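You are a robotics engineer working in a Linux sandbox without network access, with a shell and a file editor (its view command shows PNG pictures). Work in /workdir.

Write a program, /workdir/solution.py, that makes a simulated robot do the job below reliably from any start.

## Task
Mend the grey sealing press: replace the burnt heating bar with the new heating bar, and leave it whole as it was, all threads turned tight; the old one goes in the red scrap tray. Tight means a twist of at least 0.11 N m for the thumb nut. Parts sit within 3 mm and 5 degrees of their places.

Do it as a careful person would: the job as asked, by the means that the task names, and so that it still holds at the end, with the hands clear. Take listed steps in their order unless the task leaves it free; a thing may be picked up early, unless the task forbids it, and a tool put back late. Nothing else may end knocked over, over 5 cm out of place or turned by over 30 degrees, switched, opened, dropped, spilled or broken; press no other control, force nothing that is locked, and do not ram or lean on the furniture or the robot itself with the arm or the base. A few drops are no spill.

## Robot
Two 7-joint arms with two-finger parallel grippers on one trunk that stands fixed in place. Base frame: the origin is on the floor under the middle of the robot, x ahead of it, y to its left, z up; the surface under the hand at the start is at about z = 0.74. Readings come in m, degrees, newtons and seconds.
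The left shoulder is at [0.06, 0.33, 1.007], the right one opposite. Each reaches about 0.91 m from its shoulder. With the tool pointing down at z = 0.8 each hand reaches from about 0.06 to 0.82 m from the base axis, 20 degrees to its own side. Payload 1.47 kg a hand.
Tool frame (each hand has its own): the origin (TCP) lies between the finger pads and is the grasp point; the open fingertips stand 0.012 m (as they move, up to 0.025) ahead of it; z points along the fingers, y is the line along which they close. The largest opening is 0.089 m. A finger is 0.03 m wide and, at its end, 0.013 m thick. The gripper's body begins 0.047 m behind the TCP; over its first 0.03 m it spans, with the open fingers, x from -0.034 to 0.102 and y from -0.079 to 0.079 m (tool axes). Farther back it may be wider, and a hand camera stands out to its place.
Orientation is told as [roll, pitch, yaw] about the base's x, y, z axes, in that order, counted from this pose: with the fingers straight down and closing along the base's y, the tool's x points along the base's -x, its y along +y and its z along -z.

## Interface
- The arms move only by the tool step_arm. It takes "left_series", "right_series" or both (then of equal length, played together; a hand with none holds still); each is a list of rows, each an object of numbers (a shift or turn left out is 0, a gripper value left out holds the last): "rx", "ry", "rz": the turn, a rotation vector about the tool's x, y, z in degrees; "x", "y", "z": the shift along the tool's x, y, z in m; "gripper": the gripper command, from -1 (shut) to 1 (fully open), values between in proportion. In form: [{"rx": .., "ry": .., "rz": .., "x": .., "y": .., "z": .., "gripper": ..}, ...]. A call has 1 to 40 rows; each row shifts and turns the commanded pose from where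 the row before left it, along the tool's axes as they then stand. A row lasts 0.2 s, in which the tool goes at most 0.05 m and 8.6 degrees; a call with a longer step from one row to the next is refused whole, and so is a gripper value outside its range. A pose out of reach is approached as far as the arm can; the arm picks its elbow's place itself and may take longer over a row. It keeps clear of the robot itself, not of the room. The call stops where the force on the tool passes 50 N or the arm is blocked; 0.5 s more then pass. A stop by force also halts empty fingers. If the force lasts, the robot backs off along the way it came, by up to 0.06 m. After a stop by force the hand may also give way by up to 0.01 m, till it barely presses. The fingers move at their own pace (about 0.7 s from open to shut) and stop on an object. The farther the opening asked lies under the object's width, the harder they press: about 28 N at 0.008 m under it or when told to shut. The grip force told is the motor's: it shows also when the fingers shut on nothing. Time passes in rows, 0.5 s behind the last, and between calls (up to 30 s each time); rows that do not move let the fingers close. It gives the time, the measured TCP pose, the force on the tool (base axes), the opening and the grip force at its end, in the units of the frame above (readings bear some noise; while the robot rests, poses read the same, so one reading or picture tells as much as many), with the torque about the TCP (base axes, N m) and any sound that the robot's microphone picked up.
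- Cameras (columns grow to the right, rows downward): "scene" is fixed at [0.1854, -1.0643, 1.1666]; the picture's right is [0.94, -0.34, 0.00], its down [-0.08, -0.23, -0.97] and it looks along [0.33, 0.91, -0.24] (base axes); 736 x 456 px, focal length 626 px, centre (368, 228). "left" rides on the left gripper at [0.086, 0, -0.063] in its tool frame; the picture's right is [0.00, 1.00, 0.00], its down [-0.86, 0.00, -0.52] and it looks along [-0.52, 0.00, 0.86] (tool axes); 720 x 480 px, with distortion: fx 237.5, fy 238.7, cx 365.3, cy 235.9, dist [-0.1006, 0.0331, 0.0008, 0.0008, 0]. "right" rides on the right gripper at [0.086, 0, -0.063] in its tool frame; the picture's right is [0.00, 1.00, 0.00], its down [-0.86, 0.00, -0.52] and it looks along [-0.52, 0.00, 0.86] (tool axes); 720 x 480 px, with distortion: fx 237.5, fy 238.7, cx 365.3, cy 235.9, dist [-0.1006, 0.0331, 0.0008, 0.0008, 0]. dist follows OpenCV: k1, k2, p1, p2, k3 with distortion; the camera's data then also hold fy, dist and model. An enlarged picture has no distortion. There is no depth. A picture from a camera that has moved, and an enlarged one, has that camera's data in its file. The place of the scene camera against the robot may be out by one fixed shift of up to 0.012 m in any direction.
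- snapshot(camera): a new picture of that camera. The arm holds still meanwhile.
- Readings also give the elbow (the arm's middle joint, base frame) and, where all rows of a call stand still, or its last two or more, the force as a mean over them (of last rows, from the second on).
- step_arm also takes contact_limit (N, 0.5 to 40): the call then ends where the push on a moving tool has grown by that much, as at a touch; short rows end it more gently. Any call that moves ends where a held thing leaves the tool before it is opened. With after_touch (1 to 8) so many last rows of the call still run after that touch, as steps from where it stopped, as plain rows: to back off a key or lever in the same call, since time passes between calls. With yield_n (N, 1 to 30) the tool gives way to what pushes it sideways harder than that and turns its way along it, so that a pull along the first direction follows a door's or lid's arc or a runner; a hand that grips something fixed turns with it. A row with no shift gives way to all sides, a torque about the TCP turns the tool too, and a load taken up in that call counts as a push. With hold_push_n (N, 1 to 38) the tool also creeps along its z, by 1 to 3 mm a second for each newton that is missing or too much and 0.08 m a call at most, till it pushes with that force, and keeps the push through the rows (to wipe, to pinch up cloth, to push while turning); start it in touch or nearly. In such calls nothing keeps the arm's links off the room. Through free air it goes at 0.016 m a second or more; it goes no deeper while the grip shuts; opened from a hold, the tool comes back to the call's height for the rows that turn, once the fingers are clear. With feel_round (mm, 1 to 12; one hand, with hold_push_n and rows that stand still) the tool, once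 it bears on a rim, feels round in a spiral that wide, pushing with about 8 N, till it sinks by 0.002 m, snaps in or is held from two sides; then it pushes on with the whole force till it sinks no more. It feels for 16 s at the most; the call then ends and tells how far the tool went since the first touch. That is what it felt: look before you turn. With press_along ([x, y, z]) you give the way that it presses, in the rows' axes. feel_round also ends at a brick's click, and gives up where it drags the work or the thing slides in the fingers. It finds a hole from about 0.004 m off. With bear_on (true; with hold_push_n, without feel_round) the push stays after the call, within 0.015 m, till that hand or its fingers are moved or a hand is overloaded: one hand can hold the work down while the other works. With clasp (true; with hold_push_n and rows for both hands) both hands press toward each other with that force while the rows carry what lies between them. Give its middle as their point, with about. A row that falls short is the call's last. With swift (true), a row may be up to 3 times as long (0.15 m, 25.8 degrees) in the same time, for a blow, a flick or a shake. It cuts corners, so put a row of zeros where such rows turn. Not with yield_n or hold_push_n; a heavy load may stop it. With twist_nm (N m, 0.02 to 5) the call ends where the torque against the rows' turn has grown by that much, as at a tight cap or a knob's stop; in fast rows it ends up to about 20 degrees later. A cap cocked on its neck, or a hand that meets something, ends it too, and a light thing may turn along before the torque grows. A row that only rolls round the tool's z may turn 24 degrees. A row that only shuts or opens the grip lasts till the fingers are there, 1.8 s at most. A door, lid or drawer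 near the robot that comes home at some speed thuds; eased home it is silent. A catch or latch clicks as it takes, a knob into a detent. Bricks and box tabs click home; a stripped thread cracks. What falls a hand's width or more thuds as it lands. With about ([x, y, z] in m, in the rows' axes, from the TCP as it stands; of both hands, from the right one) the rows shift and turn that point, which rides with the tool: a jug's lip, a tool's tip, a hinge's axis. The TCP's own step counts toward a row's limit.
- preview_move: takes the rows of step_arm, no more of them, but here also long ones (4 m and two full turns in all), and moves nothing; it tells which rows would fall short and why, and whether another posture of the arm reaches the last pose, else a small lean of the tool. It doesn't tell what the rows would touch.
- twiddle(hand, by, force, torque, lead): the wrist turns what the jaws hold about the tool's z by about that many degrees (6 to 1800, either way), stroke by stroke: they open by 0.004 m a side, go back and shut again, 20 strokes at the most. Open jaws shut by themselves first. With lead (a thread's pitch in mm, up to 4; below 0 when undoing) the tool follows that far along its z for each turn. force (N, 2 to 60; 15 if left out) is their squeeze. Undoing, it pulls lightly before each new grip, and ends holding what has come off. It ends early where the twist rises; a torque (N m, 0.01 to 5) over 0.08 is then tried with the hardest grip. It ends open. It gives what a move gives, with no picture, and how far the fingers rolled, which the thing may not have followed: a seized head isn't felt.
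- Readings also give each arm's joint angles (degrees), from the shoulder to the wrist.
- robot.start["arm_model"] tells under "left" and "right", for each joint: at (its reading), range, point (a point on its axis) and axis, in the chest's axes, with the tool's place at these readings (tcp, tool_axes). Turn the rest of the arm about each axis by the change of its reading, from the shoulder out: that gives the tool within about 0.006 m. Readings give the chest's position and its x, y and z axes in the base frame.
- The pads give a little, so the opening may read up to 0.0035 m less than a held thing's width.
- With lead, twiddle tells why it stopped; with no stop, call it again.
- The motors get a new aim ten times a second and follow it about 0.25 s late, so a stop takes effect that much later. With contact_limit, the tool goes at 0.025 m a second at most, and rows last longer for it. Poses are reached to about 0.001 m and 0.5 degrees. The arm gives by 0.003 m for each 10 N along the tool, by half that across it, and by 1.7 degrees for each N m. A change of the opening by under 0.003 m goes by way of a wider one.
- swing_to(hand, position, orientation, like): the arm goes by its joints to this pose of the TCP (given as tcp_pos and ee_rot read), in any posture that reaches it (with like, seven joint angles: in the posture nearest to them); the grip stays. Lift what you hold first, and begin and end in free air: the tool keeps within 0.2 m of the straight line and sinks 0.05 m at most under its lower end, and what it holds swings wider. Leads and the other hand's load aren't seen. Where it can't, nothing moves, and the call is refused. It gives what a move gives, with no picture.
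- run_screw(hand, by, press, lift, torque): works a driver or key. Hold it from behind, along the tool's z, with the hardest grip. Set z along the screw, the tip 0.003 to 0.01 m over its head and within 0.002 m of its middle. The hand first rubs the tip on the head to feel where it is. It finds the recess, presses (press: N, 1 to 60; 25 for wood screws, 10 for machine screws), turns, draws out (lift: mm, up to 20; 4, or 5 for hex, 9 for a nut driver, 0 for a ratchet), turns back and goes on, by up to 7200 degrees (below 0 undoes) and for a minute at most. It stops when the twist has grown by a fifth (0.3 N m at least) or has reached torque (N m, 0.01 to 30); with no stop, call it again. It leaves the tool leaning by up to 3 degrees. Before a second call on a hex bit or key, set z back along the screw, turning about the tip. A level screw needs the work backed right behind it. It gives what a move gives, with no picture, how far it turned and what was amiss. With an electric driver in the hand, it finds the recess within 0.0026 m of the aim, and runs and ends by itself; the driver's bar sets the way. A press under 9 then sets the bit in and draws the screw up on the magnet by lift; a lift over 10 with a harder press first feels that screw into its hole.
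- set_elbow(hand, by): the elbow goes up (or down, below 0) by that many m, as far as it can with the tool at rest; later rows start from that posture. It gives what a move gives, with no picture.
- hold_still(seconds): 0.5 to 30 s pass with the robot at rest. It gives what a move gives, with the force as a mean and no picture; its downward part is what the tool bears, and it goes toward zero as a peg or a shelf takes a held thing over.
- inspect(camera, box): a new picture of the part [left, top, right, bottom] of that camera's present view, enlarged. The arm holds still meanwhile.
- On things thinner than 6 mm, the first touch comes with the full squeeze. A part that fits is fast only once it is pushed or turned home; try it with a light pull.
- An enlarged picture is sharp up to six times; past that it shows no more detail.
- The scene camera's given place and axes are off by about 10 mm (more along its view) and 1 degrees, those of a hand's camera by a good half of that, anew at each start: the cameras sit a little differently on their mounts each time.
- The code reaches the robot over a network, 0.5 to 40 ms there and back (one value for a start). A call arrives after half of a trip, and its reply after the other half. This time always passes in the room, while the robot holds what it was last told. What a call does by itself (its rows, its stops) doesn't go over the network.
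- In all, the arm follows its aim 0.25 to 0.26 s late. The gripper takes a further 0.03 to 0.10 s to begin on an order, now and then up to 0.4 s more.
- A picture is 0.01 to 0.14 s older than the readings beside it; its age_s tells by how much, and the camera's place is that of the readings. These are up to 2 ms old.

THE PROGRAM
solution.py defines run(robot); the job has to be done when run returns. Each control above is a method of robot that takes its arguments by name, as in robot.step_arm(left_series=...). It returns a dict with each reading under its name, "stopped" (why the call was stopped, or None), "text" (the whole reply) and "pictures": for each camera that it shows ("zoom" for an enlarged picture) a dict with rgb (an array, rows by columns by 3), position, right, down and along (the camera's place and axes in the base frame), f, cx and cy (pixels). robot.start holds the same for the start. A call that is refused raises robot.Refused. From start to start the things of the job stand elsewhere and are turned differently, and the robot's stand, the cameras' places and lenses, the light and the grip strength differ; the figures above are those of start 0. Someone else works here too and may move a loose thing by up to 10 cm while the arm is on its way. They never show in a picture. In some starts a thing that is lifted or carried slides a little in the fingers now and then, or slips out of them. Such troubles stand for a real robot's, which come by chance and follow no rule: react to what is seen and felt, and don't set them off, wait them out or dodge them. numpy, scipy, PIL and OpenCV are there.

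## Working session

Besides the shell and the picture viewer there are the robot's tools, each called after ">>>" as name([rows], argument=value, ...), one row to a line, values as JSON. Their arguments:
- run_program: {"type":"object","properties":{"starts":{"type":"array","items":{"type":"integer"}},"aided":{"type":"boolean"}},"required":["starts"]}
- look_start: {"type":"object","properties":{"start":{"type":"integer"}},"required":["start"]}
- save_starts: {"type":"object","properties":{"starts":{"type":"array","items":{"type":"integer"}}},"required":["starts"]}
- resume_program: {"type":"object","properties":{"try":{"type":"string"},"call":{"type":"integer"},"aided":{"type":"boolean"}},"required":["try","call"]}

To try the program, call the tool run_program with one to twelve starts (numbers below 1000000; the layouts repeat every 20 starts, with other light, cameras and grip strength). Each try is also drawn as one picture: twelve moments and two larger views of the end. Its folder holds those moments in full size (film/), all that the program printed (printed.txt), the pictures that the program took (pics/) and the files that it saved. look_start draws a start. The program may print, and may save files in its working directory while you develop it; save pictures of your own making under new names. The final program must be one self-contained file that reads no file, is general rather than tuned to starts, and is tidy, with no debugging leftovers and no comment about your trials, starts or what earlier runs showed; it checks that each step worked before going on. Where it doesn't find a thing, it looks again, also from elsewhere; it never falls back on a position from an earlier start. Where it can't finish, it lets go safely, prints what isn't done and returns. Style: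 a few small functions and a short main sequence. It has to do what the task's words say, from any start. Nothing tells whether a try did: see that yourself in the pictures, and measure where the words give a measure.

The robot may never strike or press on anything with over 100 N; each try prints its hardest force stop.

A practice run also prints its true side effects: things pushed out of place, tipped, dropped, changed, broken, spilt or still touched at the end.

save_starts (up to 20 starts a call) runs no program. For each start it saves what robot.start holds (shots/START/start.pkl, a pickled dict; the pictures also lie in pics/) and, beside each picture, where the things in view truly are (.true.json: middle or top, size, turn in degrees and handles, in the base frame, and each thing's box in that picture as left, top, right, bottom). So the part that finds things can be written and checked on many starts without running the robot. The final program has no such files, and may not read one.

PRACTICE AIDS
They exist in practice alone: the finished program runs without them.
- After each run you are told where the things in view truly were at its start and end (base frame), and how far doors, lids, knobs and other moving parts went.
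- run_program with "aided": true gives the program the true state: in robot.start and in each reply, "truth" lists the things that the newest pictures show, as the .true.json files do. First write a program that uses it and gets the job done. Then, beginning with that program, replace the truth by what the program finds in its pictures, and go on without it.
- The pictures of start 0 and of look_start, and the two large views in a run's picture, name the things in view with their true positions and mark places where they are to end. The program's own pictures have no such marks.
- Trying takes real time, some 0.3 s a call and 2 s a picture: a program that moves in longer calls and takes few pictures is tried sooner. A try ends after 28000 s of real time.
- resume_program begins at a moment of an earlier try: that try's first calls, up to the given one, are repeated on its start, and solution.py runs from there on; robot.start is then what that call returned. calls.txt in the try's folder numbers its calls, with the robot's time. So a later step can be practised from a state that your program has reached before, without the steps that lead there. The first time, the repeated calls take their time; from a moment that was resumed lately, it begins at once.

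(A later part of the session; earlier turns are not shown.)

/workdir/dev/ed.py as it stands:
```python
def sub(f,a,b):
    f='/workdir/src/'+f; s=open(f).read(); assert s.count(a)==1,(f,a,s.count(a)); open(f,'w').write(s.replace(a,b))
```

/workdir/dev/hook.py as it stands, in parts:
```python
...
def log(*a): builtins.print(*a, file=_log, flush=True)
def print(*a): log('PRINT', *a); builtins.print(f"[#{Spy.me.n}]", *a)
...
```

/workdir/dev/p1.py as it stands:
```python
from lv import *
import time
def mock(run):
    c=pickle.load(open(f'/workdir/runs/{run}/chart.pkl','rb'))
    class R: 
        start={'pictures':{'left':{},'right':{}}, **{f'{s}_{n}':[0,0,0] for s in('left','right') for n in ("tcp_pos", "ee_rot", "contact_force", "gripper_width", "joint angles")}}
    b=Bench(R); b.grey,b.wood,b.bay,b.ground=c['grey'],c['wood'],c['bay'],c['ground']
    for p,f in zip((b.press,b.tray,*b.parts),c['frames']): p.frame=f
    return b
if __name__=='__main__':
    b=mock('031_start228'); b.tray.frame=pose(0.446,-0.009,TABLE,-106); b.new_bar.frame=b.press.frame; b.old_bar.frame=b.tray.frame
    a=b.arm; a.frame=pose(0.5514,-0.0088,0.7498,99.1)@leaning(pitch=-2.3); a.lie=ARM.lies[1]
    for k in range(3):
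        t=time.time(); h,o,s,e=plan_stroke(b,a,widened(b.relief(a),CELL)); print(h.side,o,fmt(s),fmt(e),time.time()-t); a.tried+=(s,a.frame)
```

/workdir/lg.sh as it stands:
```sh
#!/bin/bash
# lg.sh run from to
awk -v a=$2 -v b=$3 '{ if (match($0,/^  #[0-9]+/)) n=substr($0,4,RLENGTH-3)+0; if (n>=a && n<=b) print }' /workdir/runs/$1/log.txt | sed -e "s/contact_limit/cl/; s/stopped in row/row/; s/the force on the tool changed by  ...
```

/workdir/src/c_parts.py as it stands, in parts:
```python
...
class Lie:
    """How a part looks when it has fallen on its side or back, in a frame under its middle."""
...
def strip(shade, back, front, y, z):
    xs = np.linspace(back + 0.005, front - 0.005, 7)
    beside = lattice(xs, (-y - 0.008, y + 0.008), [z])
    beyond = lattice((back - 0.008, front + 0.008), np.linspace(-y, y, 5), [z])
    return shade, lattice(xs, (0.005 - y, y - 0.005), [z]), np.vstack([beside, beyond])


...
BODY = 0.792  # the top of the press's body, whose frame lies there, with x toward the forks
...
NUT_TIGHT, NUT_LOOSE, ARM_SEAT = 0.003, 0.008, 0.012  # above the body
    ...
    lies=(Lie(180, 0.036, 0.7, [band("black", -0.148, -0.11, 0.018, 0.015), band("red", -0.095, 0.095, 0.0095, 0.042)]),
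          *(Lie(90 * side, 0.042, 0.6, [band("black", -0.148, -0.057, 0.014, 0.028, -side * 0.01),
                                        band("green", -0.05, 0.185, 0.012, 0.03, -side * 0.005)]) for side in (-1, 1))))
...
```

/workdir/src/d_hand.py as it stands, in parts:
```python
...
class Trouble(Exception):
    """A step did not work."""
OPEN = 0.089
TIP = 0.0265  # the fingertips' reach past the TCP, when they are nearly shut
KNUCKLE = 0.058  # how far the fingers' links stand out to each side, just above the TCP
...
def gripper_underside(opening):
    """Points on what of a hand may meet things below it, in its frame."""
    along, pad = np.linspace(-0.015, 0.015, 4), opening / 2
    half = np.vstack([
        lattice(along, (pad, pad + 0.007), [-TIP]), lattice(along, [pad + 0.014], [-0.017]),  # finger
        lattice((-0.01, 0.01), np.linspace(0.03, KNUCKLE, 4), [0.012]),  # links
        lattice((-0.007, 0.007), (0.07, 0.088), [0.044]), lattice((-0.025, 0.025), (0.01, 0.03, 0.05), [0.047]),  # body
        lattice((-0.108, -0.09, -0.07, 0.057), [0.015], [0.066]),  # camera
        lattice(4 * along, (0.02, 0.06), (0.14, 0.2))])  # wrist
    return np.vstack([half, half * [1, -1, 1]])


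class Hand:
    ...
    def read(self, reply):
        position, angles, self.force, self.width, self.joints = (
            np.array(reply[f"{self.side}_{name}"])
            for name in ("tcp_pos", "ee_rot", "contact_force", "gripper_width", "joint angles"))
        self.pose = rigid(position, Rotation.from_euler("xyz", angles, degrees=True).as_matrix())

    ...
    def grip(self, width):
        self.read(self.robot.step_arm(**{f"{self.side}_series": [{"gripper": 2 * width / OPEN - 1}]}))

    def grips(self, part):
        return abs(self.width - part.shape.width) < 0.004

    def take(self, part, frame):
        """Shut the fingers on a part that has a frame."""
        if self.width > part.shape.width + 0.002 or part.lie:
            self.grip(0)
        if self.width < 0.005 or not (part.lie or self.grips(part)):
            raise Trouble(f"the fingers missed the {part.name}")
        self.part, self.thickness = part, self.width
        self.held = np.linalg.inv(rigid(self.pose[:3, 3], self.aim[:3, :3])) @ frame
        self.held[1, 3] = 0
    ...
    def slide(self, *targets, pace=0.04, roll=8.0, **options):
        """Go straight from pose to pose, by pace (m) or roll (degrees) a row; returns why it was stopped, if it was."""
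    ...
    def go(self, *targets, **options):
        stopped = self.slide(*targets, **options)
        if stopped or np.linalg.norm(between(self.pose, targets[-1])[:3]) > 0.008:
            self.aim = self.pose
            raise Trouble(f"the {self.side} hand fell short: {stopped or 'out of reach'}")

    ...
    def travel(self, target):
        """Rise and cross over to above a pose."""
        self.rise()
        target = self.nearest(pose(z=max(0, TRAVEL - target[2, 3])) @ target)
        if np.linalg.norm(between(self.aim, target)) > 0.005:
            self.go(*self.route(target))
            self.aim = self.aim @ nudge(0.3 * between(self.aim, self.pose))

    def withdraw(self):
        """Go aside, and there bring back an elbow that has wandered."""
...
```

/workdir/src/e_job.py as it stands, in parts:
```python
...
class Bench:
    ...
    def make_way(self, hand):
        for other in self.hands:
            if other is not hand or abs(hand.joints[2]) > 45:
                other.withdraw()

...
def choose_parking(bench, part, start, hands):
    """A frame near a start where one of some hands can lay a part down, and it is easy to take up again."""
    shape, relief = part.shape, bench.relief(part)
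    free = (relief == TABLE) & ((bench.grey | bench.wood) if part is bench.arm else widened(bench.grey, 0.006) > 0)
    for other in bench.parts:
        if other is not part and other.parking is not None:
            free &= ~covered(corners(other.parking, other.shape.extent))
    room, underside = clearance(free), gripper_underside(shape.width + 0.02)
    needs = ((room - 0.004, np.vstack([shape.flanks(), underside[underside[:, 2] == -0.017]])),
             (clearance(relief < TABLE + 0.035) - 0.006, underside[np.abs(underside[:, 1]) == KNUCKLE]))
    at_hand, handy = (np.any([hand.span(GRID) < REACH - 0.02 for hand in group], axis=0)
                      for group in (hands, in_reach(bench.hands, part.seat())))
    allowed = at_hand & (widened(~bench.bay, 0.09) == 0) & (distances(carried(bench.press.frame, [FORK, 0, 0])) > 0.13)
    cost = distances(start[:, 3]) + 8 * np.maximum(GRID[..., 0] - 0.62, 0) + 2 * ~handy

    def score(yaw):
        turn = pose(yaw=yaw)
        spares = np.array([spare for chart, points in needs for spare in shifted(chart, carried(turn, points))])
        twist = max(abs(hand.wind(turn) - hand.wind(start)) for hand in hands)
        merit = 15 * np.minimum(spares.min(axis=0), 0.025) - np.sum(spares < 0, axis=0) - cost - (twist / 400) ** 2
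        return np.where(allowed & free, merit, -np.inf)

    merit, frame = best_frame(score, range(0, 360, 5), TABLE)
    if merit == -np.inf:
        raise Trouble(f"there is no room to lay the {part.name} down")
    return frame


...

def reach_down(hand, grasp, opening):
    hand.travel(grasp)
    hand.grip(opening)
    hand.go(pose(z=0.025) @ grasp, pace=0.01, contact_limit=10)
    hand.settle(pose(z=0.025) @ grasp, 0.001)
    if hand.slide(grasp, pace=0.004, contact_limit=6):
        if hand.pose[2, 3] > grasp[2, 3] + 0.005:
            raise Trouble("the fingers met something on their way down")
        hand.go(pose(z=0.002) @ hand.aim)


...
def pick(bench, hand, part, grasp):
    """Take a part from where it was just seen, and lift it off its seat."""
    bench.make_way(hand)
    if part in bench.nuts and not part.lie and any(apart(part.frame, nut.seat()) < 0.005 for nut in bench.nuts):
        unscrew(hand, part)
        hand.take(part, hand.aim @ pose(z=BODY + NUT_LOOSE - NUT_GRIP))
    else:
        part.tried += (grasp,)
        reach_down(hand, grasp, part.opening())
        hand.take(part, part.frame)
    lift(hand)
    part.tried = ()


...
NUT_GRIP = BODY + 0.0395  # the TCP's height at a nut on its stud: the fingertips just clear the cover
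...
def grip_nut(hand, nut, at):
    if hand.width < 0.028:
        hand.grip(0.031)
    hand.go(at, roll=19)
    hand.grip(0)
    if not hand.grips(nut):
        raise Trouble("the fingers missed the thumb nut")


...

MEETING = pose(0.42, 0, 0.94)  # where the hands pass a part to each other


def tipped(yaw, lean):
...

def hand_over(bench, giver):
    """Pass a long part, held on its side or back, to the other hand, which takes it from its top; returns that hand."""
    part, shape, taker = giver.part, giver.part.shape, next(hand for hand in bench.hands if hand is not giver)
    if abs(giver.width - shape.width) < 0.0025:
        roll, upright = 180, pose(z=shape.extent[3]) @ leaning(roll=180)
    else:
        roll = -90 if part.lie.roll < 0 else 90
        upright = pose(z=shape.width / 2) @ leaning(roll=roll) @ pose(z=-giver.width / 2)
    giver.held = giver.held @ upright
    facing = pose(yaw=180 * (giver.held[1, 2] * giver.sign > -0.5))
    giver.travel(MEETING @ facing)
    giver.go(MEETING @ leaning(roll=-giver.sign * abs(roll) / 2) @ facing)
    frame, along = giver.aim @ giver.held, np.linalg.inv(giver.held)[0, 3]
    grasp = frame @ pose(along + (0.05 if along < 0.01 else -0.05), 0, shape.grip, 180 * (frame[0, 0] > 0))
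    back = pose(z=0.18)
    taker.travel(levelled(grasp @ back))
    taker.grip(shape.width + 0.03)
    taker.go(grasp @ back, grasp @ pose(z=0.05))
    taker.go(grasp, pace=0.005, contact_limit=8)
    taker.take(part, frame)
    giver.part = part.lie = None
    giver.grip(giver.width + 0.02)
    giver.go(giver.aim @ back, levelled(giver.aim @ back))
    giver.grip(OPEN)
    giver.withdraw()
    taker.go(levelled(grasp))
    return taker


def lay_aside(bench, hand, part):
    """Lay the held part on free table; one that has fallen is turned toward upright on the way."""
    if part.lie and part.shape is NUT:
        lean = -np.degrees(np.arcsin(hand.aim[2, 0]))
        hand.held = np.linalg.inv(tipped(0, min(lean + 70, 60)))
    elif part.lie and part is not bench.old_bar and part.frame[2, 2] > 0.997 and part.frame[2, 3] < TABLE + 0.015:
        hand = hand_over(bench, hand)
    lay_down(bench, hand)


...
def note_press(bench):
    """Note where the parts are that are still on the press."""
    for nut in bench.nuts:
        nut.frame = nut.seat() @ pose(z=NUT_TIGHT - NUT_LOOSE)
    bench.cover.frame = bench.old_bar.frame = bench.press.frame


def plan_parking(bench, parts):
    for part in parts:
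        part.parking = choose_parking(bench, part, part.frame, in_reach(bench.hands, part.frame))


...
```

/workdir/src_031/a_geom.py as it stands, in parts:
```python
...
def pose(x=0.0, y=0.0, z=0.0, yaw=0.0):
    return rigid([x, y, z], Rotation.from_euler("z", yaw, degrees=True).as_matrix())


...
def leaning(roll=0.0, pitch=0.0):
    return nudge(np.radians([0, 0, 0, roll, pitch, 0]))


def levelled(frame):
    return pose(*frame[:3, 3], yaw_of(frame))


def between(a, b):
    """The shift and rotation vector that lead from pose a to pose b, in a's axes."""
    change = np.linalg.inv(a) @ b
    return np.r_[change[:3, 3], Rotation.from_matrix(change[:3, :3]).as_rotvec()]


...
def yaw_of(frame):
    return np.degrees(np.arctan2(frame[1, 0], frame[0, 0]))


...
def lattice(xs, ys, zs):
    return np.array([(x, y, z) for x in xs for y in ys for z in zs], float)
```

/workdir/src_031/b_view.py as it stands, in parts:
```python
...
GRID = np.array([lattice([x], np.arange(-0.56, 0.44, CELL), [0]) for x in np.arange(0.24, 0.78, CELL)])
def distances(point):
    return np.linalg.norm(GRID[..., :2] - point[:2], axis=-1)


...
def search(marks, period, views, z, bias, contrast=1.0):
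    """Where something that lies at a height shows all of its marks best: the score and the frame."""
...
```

```bash
cd /workdir; ./lg.sh 032_start250 421 500 220 | cut -c1-220 | grep "^FIT.*ARM\| g \|PRINT" | grep -v "w=0.08" | head -30; cat > dev/wid.py <<'E'
import sys,re,glob
for f in sorted(glob.glob('/workdir/runs/0[23]*/log.txt')):
    L=open(f).read().split('\n')
    for i,l in enumerate(L):
        m=re.match(r"STEP pick #\d+ t=\S+ \['\w+', '(.*?) lie (-?\d+)",l)
        if m:
            ws=[]
            for k in L[i+1:i+25]:
                if k.startswith(('STEP','PRINT')): break
                if ' w=' in k: ws.append((float(re.search(r' w=(\S+)',k)[1]),' g ' in k,"'contact_limit': 14" in k))
            if ws and ws[-1][2]: print(m[1],abs(int(m[2])),ws[-2][0],ws[-1][0],f.split('/')[3])
E
python dev/wid.py | sort | awk '{printf "%s; ", $0} NR%3==0{print ""}' | sed 's/_start/:/g; s/press //g; s/heating //g; s/cloth //g; s/thumb //g'
```

```text
FIT 119 ARM loose [530.2 -30.3 800.8] [-0.3 -0.2 92.1] moved [3.7 1.8 -3.2] agree [0.23, 0.49] [([0.545, -0.029, 0.798], -88.0, 0), ([0.543, -0.015, 0.834], -90.0, 35)]
FIT 120 ARM loose [538.2 -29.6 805.2] [0.2 -1.4 90.1] moved [4.4 -6.2 1.2] agree [1.0, 0.57] [([0.545, -0.029, 0.798], -88.0, 0), ([0.543, -0.015, 0.834], -90.0, 35)]
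FIT 121 ARM loose [538.2 -29.6 805.3] [0.2 -1.5 90.1] moved [4.4 -6.2 1.3] agree [1.0, 0.59] [([0.545, -0.029, 0.798], -88.0, 0), ([0.543, -0.015, 0.834], -90.0, 35)]
 #427 t=810.6 r 1 g p=[0.5397 -0.0299 0.8988] r=[0.3 -1.3 90.1] F=[-0.4 -0.4 0.8] Tz=0.01 w=0.0446 q=[-95.9 -42.2 112.] 
 #435 t=820.1 r 1 g p=[0.5387 -0.031 0.8402] r=[0.2 -1.4 90.] F=[-0.8 -0.4 2.7] Tz=-0.04 w=0.0375 q=[-97.8 -45.9 116.6] 
PRINT the fingers missed the press arm; trying again
 #437 t=821.7 r 1 g p=[0.539 -0.0312 0.8389] r=[0.2 -1.3 90.] F=[-0.7 0.4 0.2] Tz=0.01 w=0.0491 q=[-97.8 -46. 116.7] 
FIT 122 ARM loose [535.5 -29.2 808.1] [0.3 -2. 89.9] moved [0.4 2.8 2.8] agree [0.96, 0.65] [([0.545, -0.029, 0.798], -88.0, 0), ([0.539, -0.015, 0.835], -90.0, 23)]
FIT 123 ARM loose [535.5 -29.2 808.2] [0.3 -2. 89.9] moved [0.5 2.7 2.9] agree [0.96, 0.65] [([0.545, -0.029, 0.798], -88.0, 0), ([0.539, -0.015, 0.835], -90.0, 23)]
FIT 124 ARM loose [535.5 -29.2 808.2] [0.3 -2. 89.9] moved [0.5 2.7 2.9] agree [0.96, 0.65] [([0.545, -0.029, 0.798], -88.0, 0), ([0.539, -0.015, 0.835], -90.0, 23)]
 #449 t=856.3 r 1 g p=[0.5356 -0.0291 0.8978] r=[0.4 -1.9 89.9] F=[-0.7 -0.3 0.2] Tz=-0.04 w=0.0447 q=[-95.3 -41.2 112.1] 
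 #454 t=862.2 r 1 g p=[0.5363 -0.0309 0.8481] r=[0.3 -1.8 89.4] F=[1. -1.4 0.5] Tz=-0.22 w=0.0373 q=[-97.3 -44.4 116.3] 
PRINT the fingers missed the press arm; trying again
 #456 t=863.8 r 1 g p=[0.536 -0.0299 0.8481] r=[0.3 -1.8 89.9] F=[-0.1 0.6 1.4] Tz=-0.01 w=0.0492 q=[-97.2 -44.4 116.4] 
FIT 125 ARM loose [522.1 -29.9 808.4] [-0.8 -1.9 97.] moved [-0.7 13.4 0.3] agree [0.25, 0.86] [([0.545, -0.029, 0.798], -88.0, 0), ([0.537, -0.015, 0.834], -91.0, 22)]
FIT 126 ARM loose [533. -28.6 808.5] [-0.1 -2.5 88.7] moved [0.6 2.5 0.3] agree [0.98, 0.68] [([0.545, -0.029, 0.798], -88.0, 0), ([0.537, -0.015, 0.834], -91.0, 22)]
FIT 127 ARM loose [533. -28.6 808.4] [-0. -2.4 88.7] moved [0.6 2.5 0.3] agree [0.98, 0.68] [([0.545, -0.029, 0.798], -88.0, 0), ([0.537, -0.015, 0.834], -91.0, 22)]
 #468 t=897.3 r 1 g p=[0.5331 -0.0325 0.9003] r=[0. -2.4 88.5] F=[0.4 0.1 -0.4] Tz=0.02 w=0.0444 q=[-93.5 -41.3 110.] 
 #472 t=902.7 r 1 g p=[0.5336 -0.0305 0.8425] r=[0. -2.4 88.4] F=[1.2 -0.9 0.2] Tz=-0.08 w=0.0367 q=[-96.2 -45.1 115.5] 
PRINT the fingers missed the press arm; trying again
 #474 t=904.4 r 1 g p=[0.5334 -0.0303 0.8423] r=[0. -2.4 88.9] F=[0.2 0.4 0.] Tz=0.01 w=0.0488 q=[-96.2 -45. 115.6] 
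FIT 128 ARM loose [531.5 -28.4 808.3] [-0.5 -3.2 87.8] moved [0.2 1.5 -0.2] agree [0.99, 0.71] [([0.545, -0.029, 0.798], -88.0, 0), ([0.535, -0.015, 0.833], -92.0, 21)]
FIT 129 ARM loose [531.4 -28.4 808.3] [-0.5 -3.2 87.9] moved [0.2 1.6 -0.2] agree [0.99, 0.71] [([0.545, -0.029, 0.798], -88.0, 0), ([0.535, -0.015, 0.833], -92.0, 21)]
FIT 130 ARM loose [531.4 -28.4 808.2] [-0.5 -3.2 87.9] moved [0.2 1.6 -0.3] agree [0.99, 0.71] [([0.545, -0.029, 0.798], -88.0, 0), ([0.535, -0.015, 0.833], -92.0, 21)]
 #486 t=939.0 r 1 g p=[0.5311 -0.0299 0.8985] r=[-0.4 -2.9 87.7] F=[0.9 -0.5 0.1] Tz=0.03 w=0.0447 q=[-92.2 -41.8 109.] 
 #491 t=944.7 r 1 g p=[0.5323 -0.0319 0.8562] r=[-0.9 -3.6 87.8] F=[0.6 -1.2 2.3] Tz=-0.01 w=0.0338 q=[-94. -43.8 113.] 
 #496 t=958.9 r 1 g p=[0.55 -0.3627 0.7902] r=[-0.2 0.2 175.] F=[0.4 -0.3 0.] Tz=-0.01 w=0.0445 q=[-133.1 -31.7 127.3] 
cover 180 0.0249 0.0249 031:228; cover 180 0.0253 0.0253 030:227; new bar 90 0.0089 0.0089 030:220; 
new bar 90 0.0094 0.0088 030:228; arm 180 0.0309 0.0309 030:221; arm 180 0.0309 0.0314 031:228; 
arm 180 0.031 0.031 030:227; arm 180 0.0312 0.0312 031:226; arm 180 0.0313 0.0313 030:227; 
arm 90 0.0268 0.0249 030:223; arm 90 0.0281 0.0242 031:241; arm 90 0.0345 0.0345 030:226; 
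arm 90 0.0346 0.0346 032:228; arm 90 0.0347 0.0347 029:221; arm 90 0.0347 0.0347 029:228; 
arm 90 0.0347 0.0347 032:243; arm 90 0.0348 0.0348 024:123; arm 90 0.0348 0.0348 031:247; 
arm 90 0.0349 0.0349 029:222; arm 90 0.0349 0.0349 030:227; arm 90 0.035 0.035 029:226; 
arm 90 0.035 0.035 031:226; arm 90 0.0351 0.0351 024:123; arm 90 0.0351 0.0351 029:227; 
arm 90 0.0351 0.0351 030:226; arm 90 0.0351 0.0351 030:228; arm 90 0.0351 0.0351 031:226; 
arm 90 0.0351 0.0351 031:240; arm 90 0.0351 0.0351 031:247; arm 90 0.0351 0.0351 032:228; 
arm 90 0.0351 0.0351 032:242; arm 90 0.0351 0.0351 032:251; arm 90 0.0352 0.0352 029:222; 
arm 90 0.0352 0.0352 030:220; arm 90 0.0352 0.0352 032:228; arm 90 0.0352 0.0352 032:242; 
arm 90 0.0352 0.0352 032:243; arm 90 0.0352 0.0352 032:244; arm 90 0.0352 0.0352 032:250; 
arm 90 0.0352 0.0352 032:250; arm 90 0.0352 0.0352 032:251; arm 90 0.0353 0.0348 029:226; 
arm 90 0.0353 0.035 031:228; arm 90 0.0353 0.0353 032:242; arm 90 0.0353 0.0353 032:243; 
arm 90 0.0353 0.0353 032:243; arm 90 0.0353 0.0353 032:244; arm 90 0.0353 0.0353 032:245; 
arm 90 0.0354 0.0354 032:245; arm 90 0.0359 0.0353 029:222; arm 90 0.038 0.038 032:243; 
arm 90 0.0381 0.0356 032:250; arm 90 0.039 0.0358 032:245; arm 90 0.039 0.0367 030:229; 
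arm 90 0.0392 0.0365 032:249; arm 90 0.0395 0.0361 029:227; arm 90 0.0397 0.0374 029:223; 
arm 90 0.0398 0.0368 032:251; arm 90 0.0401 0.0352 029:227; arm 90 0.0401 0.0357 031:228; 
arm 90 0.0401 0.0362 029:227; arm 90 0.0427 0.0427 032:243; arm 90 0.0448 0.0448 032:250; 
arm 90 0.045 0.045 029:224; arm 90 0.0505 0.0474 029:227; nut 180 0.0221 0.0221 028:218; 
nut 180 0.0227 0.0227 030:227; nut 180 0.0229 0.0229 024:129; nut 90 0.0226 0.0226 030:227; 
nut 90 0.0227 0.0227 028:218; nut 90 0.025 0.025 024:127; 
```

```bash
cd /workdir/dev; python - <<'E'
from ed import sub
sub('d_hand.py','''    def grips(self, part):
        return abs(self.width - part.shape.width) < 0.004

    def take(self, part, frame):
        """Shut the fingers on a part that has a frame."""
        if self.width > part.shape.width + 0.002 or part.lie:
            self.grip(0)
        if self.width < 0.005 or not (part.lie or self.grips(part)):
            raise Trouble(f"the fingers missed the {part.name}")
        self.part, self.thickness = part, self.width
''','''    def shut_on(self, part, slack=0.004):
        """Shut the fingers, and check that they have the part and nothing besides."""
        self.grip(0)
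        width = (part.lie or part.shape).width
        if not (0.005 if part.lie else width - slack) < self.width < width + slack:
            raise Trouble(f"the fingers missed the {part.name}")

    def hold(self, part, frame):
        """Note that the fingers hold a part that has a frame."""
        self.part, self.thickness = part, self.width
''')
sub('d_hand.py','''        lattice(along, (pad, pad + 0.007), [-TIP]), lattice(along, [pad + 0.014], [-0.017]),  # finger
''','''        lattice(along, (pad - 0.007, pad, pad + 0.007), [-TIP]),  # fingertip, and its way in
        lattice(along, [pad + 0.014], [-0.017]), lattice((-0.01, 0.01), np.linspace(0.03, KNUCKLE, 4), [0.012]),  # links
''')
sub('d_hand.py','''        lattice((-0.01, 0.01), np.linspace(0.03, KNUCKLE, 4), [0.012]),  # links
        lattice((-0.007''','''        lattice((-0.007''') if False else None
sub('c_parts.py','Lie(90 * side, 0.042,','Lie(90 * side, 0.039,')
sub('e_job.py','''            if other is not hand or abs(hand.joints[2]) > 45:''','''            if other is not hand or (abs(hand.joints[2]) > 45 and not hand.part):''')
sub('e_job.py','''def reach_down(hand, grasp, opening):
''','''def close_in(hand, grasp, slack):
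    """Go the last way to a grasp, by touch; the fingers may come to rest a little short of it."""
    if hand.slide(grasp, pace=0.004, contact_limit=6):
        if between(grasp, hand.pose)[2] > slack:
            raise Trouble("the fingers met something on their way")
        hand.go(hand.aim @ pose(z=0.002))


def reach_down(hand, grasp, opening):
''')
sub('e_job.py','''    if hand.slide(grasp, pace=0.004, contact_limit=6):
        if hand.pose[2, 3] > grasp[2, 3] + 0.005:
            raise Trouble("the fingers met something on their way down")
        hand.go(pose(z=0.002) @ hand.aim)
''','''    close_in(hand, grasp, 0.005)
''')
sub('e_job.py','''        hand.take(part, hand.aim @ pose(z=BODY + NUT_LOOSE - NUT_GRIP))''','''        hand.hold(part, hand.aim @ pose(z=BODY + NUT_LOOSE - NUT_GRIP))''')
sub('e_job.py','''        hand.take(part, part.frame)
''','''        hand.shut_on(part)
        hand.hold(part, part.frame)
''')
sub('e_job.py','''    hand.grip(0)
    if not hand.grips(nut):
        raise Trouble("the fingers missed the thumb nut")
''','''    hand.shut_on(nut)
''')
s=open('../src/e_job.py').read()
a=s.index('def hand_over(bench, giver):'); b=s.index('def lay_aside(')
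new='''def present(giver):
    """Hold a long part that lies on its side or back with its top toward the other hand; returns its frame there."""
    shape = giver.part.shape
    if abs(giver.width - shape.width) < 0.0025:
        roll, upright = 180, pose(z=shape.extent[3]) @ leaning(roll=180)
    else:
        roll = -90 if giver.part.lie.roll < 0 else 90
        upright = pose(z=shape.width / 2) @ leaning(roll=roll) @ pose(z=-giver.width / 2)
    facing = pose(yaw=180 * ((giver.held @ upright)[1, 2] * giver.sign > -0.5))
    giver.travel(MEETING @ facing)
    giver.go(MEETING @ leaning(roll=-giver.sign * abs(roll) / 2) @ facing)
    return giver.aim @ giver.held @ upright


def back_off(hand):
    hand.part = None
    hand.grip(min(OPEN, hand.width + 0.02))
    hand.go(hand.aim @ STAND_OFF, levelled(hand.aim @ STAND_OFF))
    hand.grip(OPEN)
    hand.withdraw()


def hand_over(bench, giver):
    """Pass a fallen part to the other hand, which takes it from its top; returns that hand."""
    part, taker = giver.part, next(hand for hand in bench.hands if hand is not giver)
    frame = present(giver)
    along = between(frame, giver.aim)[0]
    grasp = frame @ pose(along + (0.05 if along < 0.01 else -0.05), 0, part.shape.grip, 180 * (frame[0, 0] > 0))
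    taker.travel(levelled(grasp @ STAND_OFF))
    taker.grip(part.shape.width + 0.03)
    taker.go(grasp @ STAND_OFF, grasp @ pose(z=0.05))
    part.lie = None
    try:
        close_in(taker, grasp, 0.008)
        taker.shut_on(part, 0.01)
        taker.hold(part, frame)
    finally:
        keeper, other = (taker, giver) if taker.part else (giver, taker)
        back_off(other)
        keeper.go(levelled(keeper.aim))
    return taker


'''
open('../src/e_job.py','w').write(s[:a]+new+s[b:])
sub('e_job.py','''MEETING = pose(0.42, 0, 0.94)  # where the hands pass a part to each other
''','''MEETING = pose(0.42, 0, 0.94)  # where the hands pass a part to each other
STAND_OFF = pose(z=0.18)
''')
E
grep -n "links" -B3 -A4 ../src/d_hand.py | sed -n 8,30p; cd ..; grep -h -A14 "STEP hand_over" runs/03[012]*/log.txt | grep -A2 "contact_limit': 8" | grep -o "w=[0-9.]*\|STOP row [0-9]*" | tr '\n' ' '
```

```text
15-TOOL_AXES = np.array([-1, 1, -1, -1, 1, -1])  # a hand's frame here has z up and x the way its camera looks
--
28-    along, pad = np.linspace(-0.015, 0.015, 4), opening / 2
29-    half = np.vstack([
30-        lattice(along, (pad - 0.007, pad, pad + 0.007), [-TIP]),  # fingertip, and its way in
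31:        lattice(along, [pad + 0.014], [-0.017]), lattice((-0.01, 0.01), np.linspace(0.03, KNUCKLE, 4), [0.012]),  # links
32:        lattice((-0.01, 0.01), np.linspace(0.03, KNUCKLE, 4), [0.012]),  # links
33-        lattice((-0.007, 0.007), (0.07, 0.088), [0.044]), lattice((-0.025, 0.025), (0.01, 0.03, 0.05), [0.047]),  # body
34-        lattice((-0.108, -0.09, -0.07, 0.057), [0.015], [0.066]),  # camera
35-        lattice(4 * along, (0.02, 0.06), (0.14, 0.2))])  # wrist
36-    return np.vstack([half, half * [1, -1, 1]])
w=0.044 w=0.014 w=0.0293 w=0.0608 w=0.0306 w=0.0558 w=0.0609 w=0.0309 w=0.0505 w=0.0607 w=0.0331 w=0.044 w=0.0611 w=0.031 w=0.0546 w=0.0605 w=0.0307 w=0.0501 w=0.0548 w=0.0251 w=0.0441 w=0.0603 w=0.0308 w=0.0542 w=0.0609 w=0.0312 w=0.0544 w=0.044 w=0.014 w=0.0292 w=0.0608 w=0.0308 w=0.0557 w=0.0607 w=0.0314 w=0.0547 w=0.0605 w=0.0309 w=0.0501 w=0.0605 w=0.031 w=0.0545 w=0.0608 w=0.0305 w=0.0555 w=0.0549 w=0.0252 w=0.0452 w=0.0605 w=0.0312 w=0.0546 w=0.061 w=0.0323 w=0.044 w=0.0608 w=0.0311 w=0.0555 w=0.0608 w=0.0314 w=0.0546 w=0.0605 w=0.0314 w=0.0557 w=0.0605 w=0.0312 w=0.0556 w=0.0605 w=0.0315 w=0.0545 w=0.0608 w=0.0307 w=0.0544 w=0.0604 w=0.031 w=0.0555 w=0.0607 w=0.0313 w=0.056 w=0.0604 w=0.0308 w=0.0626 w=0.0608 w=0.0314 w=0.0555 w=0.0612 w=0.0311 w=0.0558 w=0.0606 w=0.0726 w=0.0609 w=0.0314 w=0.0556 w=0.061 w=0.0311 w=0.0545 w=0.0607 w=0.031 w=0.0565 w=0.0608 w=0.031 w=0.0557 w=0.0608 w=0.0305 w=0.0558 w=0.0606 w=0.0728 w=0.0608 w=0.0311 w=0.0556 w=0.0607 w=0.0308 w=0.054 w=0.0607 w=0.0349 w=0.0567 
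```

```bash
cd /workdir/dev; python - <<'E'
from ed import sub
sub('d_hand.py','''        lattice(along, (pad - 0.007, pad, pad + 0.007), [-TIP]),  # fingertip, and its way in
        lattice(along, [pad + 0.014], [-0.017]), lattice((-0.01, 0.01), np.linspace(0.03, KNUCKLE, 4), [0.012]),  # links
''','''        lattice(along, (pad - 0.007, pad, pad + 0.007), [-TIP]),  # fingertip, and its way in
        lattice(along, [pad + 0.014], [-0.017]),  # finger
''')
sub('d_hand.py','''    def shut_on(self, part, slack=0.004):''','''    def shut_on(self, part):''')
sub('d_hand.py','''(0.005 if part.lie else width - slack) < self.width < width + slack:''','''(0.005 if part.lie else width - 0.004) < self.width < width + 0.004:''')
sub('e_job.py','taker.shut_on(part, 0.01)','taker.shut_on(part)')
E
cd ..; ./mk.sh; awk 'length>120{print FILENAME": "FNR}' src/*.py; ./ev.sh 032_start249 169 420 170 | grep "STEP\|PRINT" | cut -c1-120 | head -20; grep -c "" runs/032_start249/log.txt; grep -n "heard" runs/032_start249/log.txt | cut -c1-60,150-300 | head
```

```text
1474 solution.py
PRINT the arm slipped out of the left hand; trying again
STEP move #173 t=312.9 ['arm [415.4 81.9 799.2] [0.1 -0.1 -106.7]']
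STEP peer #202 t=374.0 ['left', 'arm [415.4 81.9 799.2] [0.1 -0.1 -106.7]', '[436. -12. 752.] [90.]']
STEP peer #211 t=411.2 ['left', 'arm [415.4 81.9 799.2] [0.1 -0.1 -106.7]', '[434. 58. 740.] [-45.]']
STEP peer #221 t=457.7 ['left', 'arm [415.4 81.9 799.2] [0.1 -0.1 -106.7]', '[458. 114. 740.] [-9.]']
STEP peer #231 t=479.5 ['left', 'arm [415.4 81.9 799.2] [0.1 -0.1 -106.7]', '[454. 92. 804.] [-30.]']
STEP peer #261 t=547.3 ['left', 'arm [415.4 81.9 799.2] [0.1 -0.1 -106.7]', '[452. -12. 752.] [87.]']
STEP peer #270 t=580.6 ['right', 'arm [415.4 81.9 799.2] [0.1 -0.1 -106.7]', '[466. 32. 740.] [-36.]']
STEP peer #280 t=620.5 ['left', 'arm [415.4 81.9 799.2] [0.1 -0.1 -106.7]', '[496. 160. 804.] [0.]']
STEP peer #290 t=639.1 ['left', 'arm [415.4 81.9 799.2] [0.1 -0.1 -106.7]', '[462. 134. 740.] [6.]']
STEP peer #318 t=684.5 ['left', 'arm [415.4 81.9 799.2] [0.1 -0.1 -106.7]', '[430. -12. 752.] [93.]']
STEP peer #327 t=717.9 ['left', 'arm [415.4 81.9 799.2] [0.1 -0.1 -106.7]', '[446. 78. 740.] [-36.]']
STEP peer #336 t=756.6 ['left', 'arm [415.4 81.9 799.2] [0.1 -0.1 -106.7]', '[456. 122. 804.] [12.]']
STEP peer #347 t=780.1 ['left', 'arm [415.4 81.9 799.2] [0.1 -0.1 -106.7]', '[460. 74. 804.] [-15.]']
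STEP peer #375 t=825.4 ['left', 'arm [415.4 81.9 799.2] [0.1 -0.1 -106.7]', '[590. 6. 804.] [108.]']
STEP peer #384 t=856.0 ['left', 'arm [415.4 81.9 799.2] [0.1 -0.1 -106.7]', '[480. 66. 740.] [-135.]']
STEP peer #393 t=894.4 ['left', 'arm [415.4 81.9 799.2] [0.1 -0.1 -106.7]', '[576. 68. 804.] [108.]']
STEP peer #402 t=911.3 ['left', 'arm [415.4 81.9 799.2] [0.1 -0.1 -106.7]', '[588. 30. 804.] [108.]']
PRINT the arm is not to be found; trying again
STEP move #413 t=930.6 ['arm [415.4 81.9 799.2] [0.1 -0.1 -106.7]']
1882
```

```bash
cd /workdir/dev; python - <<'E'
from ed import sub
sub('e_job.py','''    cost = distances(start[:, 3]) + 8 * np.maximum(GRID[..., 0] - 0.62, 0) + 2 * ~handy
''','''    x, front = GRID[..., 0], GRID[bench.grey][:, 0].min()
    cost = distances(start[:, 3]) + 8 * np.maximum(x - 0.62, 0) + 4 * np.maximum(front + 0.1 - x, 0) + 2 * ~handy
''')
E
cat > p2.py <<'E'
from p1 import *
import re
for run in sorted(r.split('/')[-1] for r in glob.glob('/workdir/runs/03[12]*')):
    b=mock(run); old=[l.strip()[5:] for l in open(f'/workdir/runs/{run}/log.txt') if l.startswith('PARK')][:2]
    b.arm.frame=b.press.frame@pose(z=ARM_SEAT); note_press(b)
    plan_parking(b,[b.cover,b.arm]); b.arm.frame=b.arm.parking; plan_parking(b,[b.cover,*b.nuts])
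    print(run[4:],'front',GRID[b.grey][:,0].min().round(3),[(*(p.parking[:2,3]*1000).round().astype(int).tolist(),round(yaw_of(p.parking))) for p in (b.arm,b.cover,*b.nuts)],old)
E
python p2.py; cat > x7.py <<'E'

DROP = {'thumb nut': 0.7, 'burnt heating bar': 1.0}
E
cd ..; ./xmk.sh dev/x7.py
```

```text
start226 front 0.408 [(560, -312, 175), (648, -162, 150), (590, -188, 60), (544, 108, 175)] ['[ 644. -170.  740.] [   0.    0. -155.]', '[ 560. -312.  740.] [  0.   0. 175.]']
start228 front 0.356 [(598, -262, 175), (444, 160, 60), (620, -148, 90), (528, -76, 170)] ['[ 560. -140.  740.] [   0.    0. -175.]', '[ 598. -262.  740.] [  0.   0. 175.]']
start229 front 0.356 [(598, -314, 175), (550, -104, 90), (620, -202, 80), (456, 108, 90)] ['[ 550. -104.  740.] [ 0.  0. 90.]', '[ 598. -314.  740.] [  0.   0. 175.]']
start240 front 0.356 [(598, -414, 175), (528, -126, 170), (556, -56, 180), (478, 154, 85)] ['[410. -40. 740.] [ 0.  0. 90.]', '[ 598. -414.  740.] [  0.   0. 175.]']
start241 front 0.316 [(546, -364, 175), (450, 30, 85), (416, -242, 80), (626, 196, -175)] ['[472. -70. 740.] [  0.   0. 160.]', '[ 538. -364.  740.] [  0.   0. 175.]']
start247 front 0.322 [(560, -364, 180), (612, -230, 170), (430, 62, 80), (432, 114, 105)] ['[ 606. -230.  740.] [  0.   0. 170.]', '[ 556. -364.  740.] [  0.   0. 180.]']
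start228 front 0.356 [(596, -262, 175), (514, -42, 85), (620, -148, 90), (444, 160, 90)] ['[ 558. -140.  740.] [   0.    0. -175.]', '[ 596. -262.  740.] [  0.   0. 175.]']
start242 front 0.354 [(598, -314, 175), (550, 168, 85), (442, -198, 90), (466, 136, 90)] ['[544. 144. 740.] [ 0.  0. 90.]', '[ 598. -314.  740.] [  0.   0. 175.]']
start243 front 0.324 [(586, -412, 175), (488, -60, 120), (616, -278, 75), (490, 152, 45)] ['[486. -58. 740.] [  0.   0. 120.]', '[ 586. -412.  740.] [  0.   0. 175.]']
start244 front 0.358 [(598, -414, 175), (538, -184, 95), (620, -202, 85), (488, 30, 65)] ['[ 542. -186.  740.] [  0.   0. 100.]', '[ 598. -414.  740.] [  0.   0. 175.]']
start245 front 0.356 [(598, -262, 175), (518, -14, 90), (620, -110, 85), (464, 168, 105)] ['[526. -50. 740.] [ 0.  0. 90.]', '[ 598. -262.  740.] [  0.   0. 175.]']
start249 front 0.358 [(600, -314, 180), (550, -104, 90), (614, -186, 35), (456, 106, 90)] ['[ 550. -108.  740.] [ 0.  0. 90.]', '[ 600. -314.  740.] [  0.   0. 180.]']
start250 front 0.322 [(550, -362, 175), (438, 46, 100), (524, -234, 65), (616, -220, 130)] ['[444.  66. 740.] [ 0.  0. 95.]', '[ 550. -362.  740.] [  0.   0. 175.]']
start251 front 0.322 [(582, -364, 175), (590, 180, 35), (524, -222, -175), (482, -66, -170)] ['[582. 178. 740.] [ 0.  0. 35.]', '[ 578. -364.  740.] [  0.   0. 175.]']
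1477 solution.py
```

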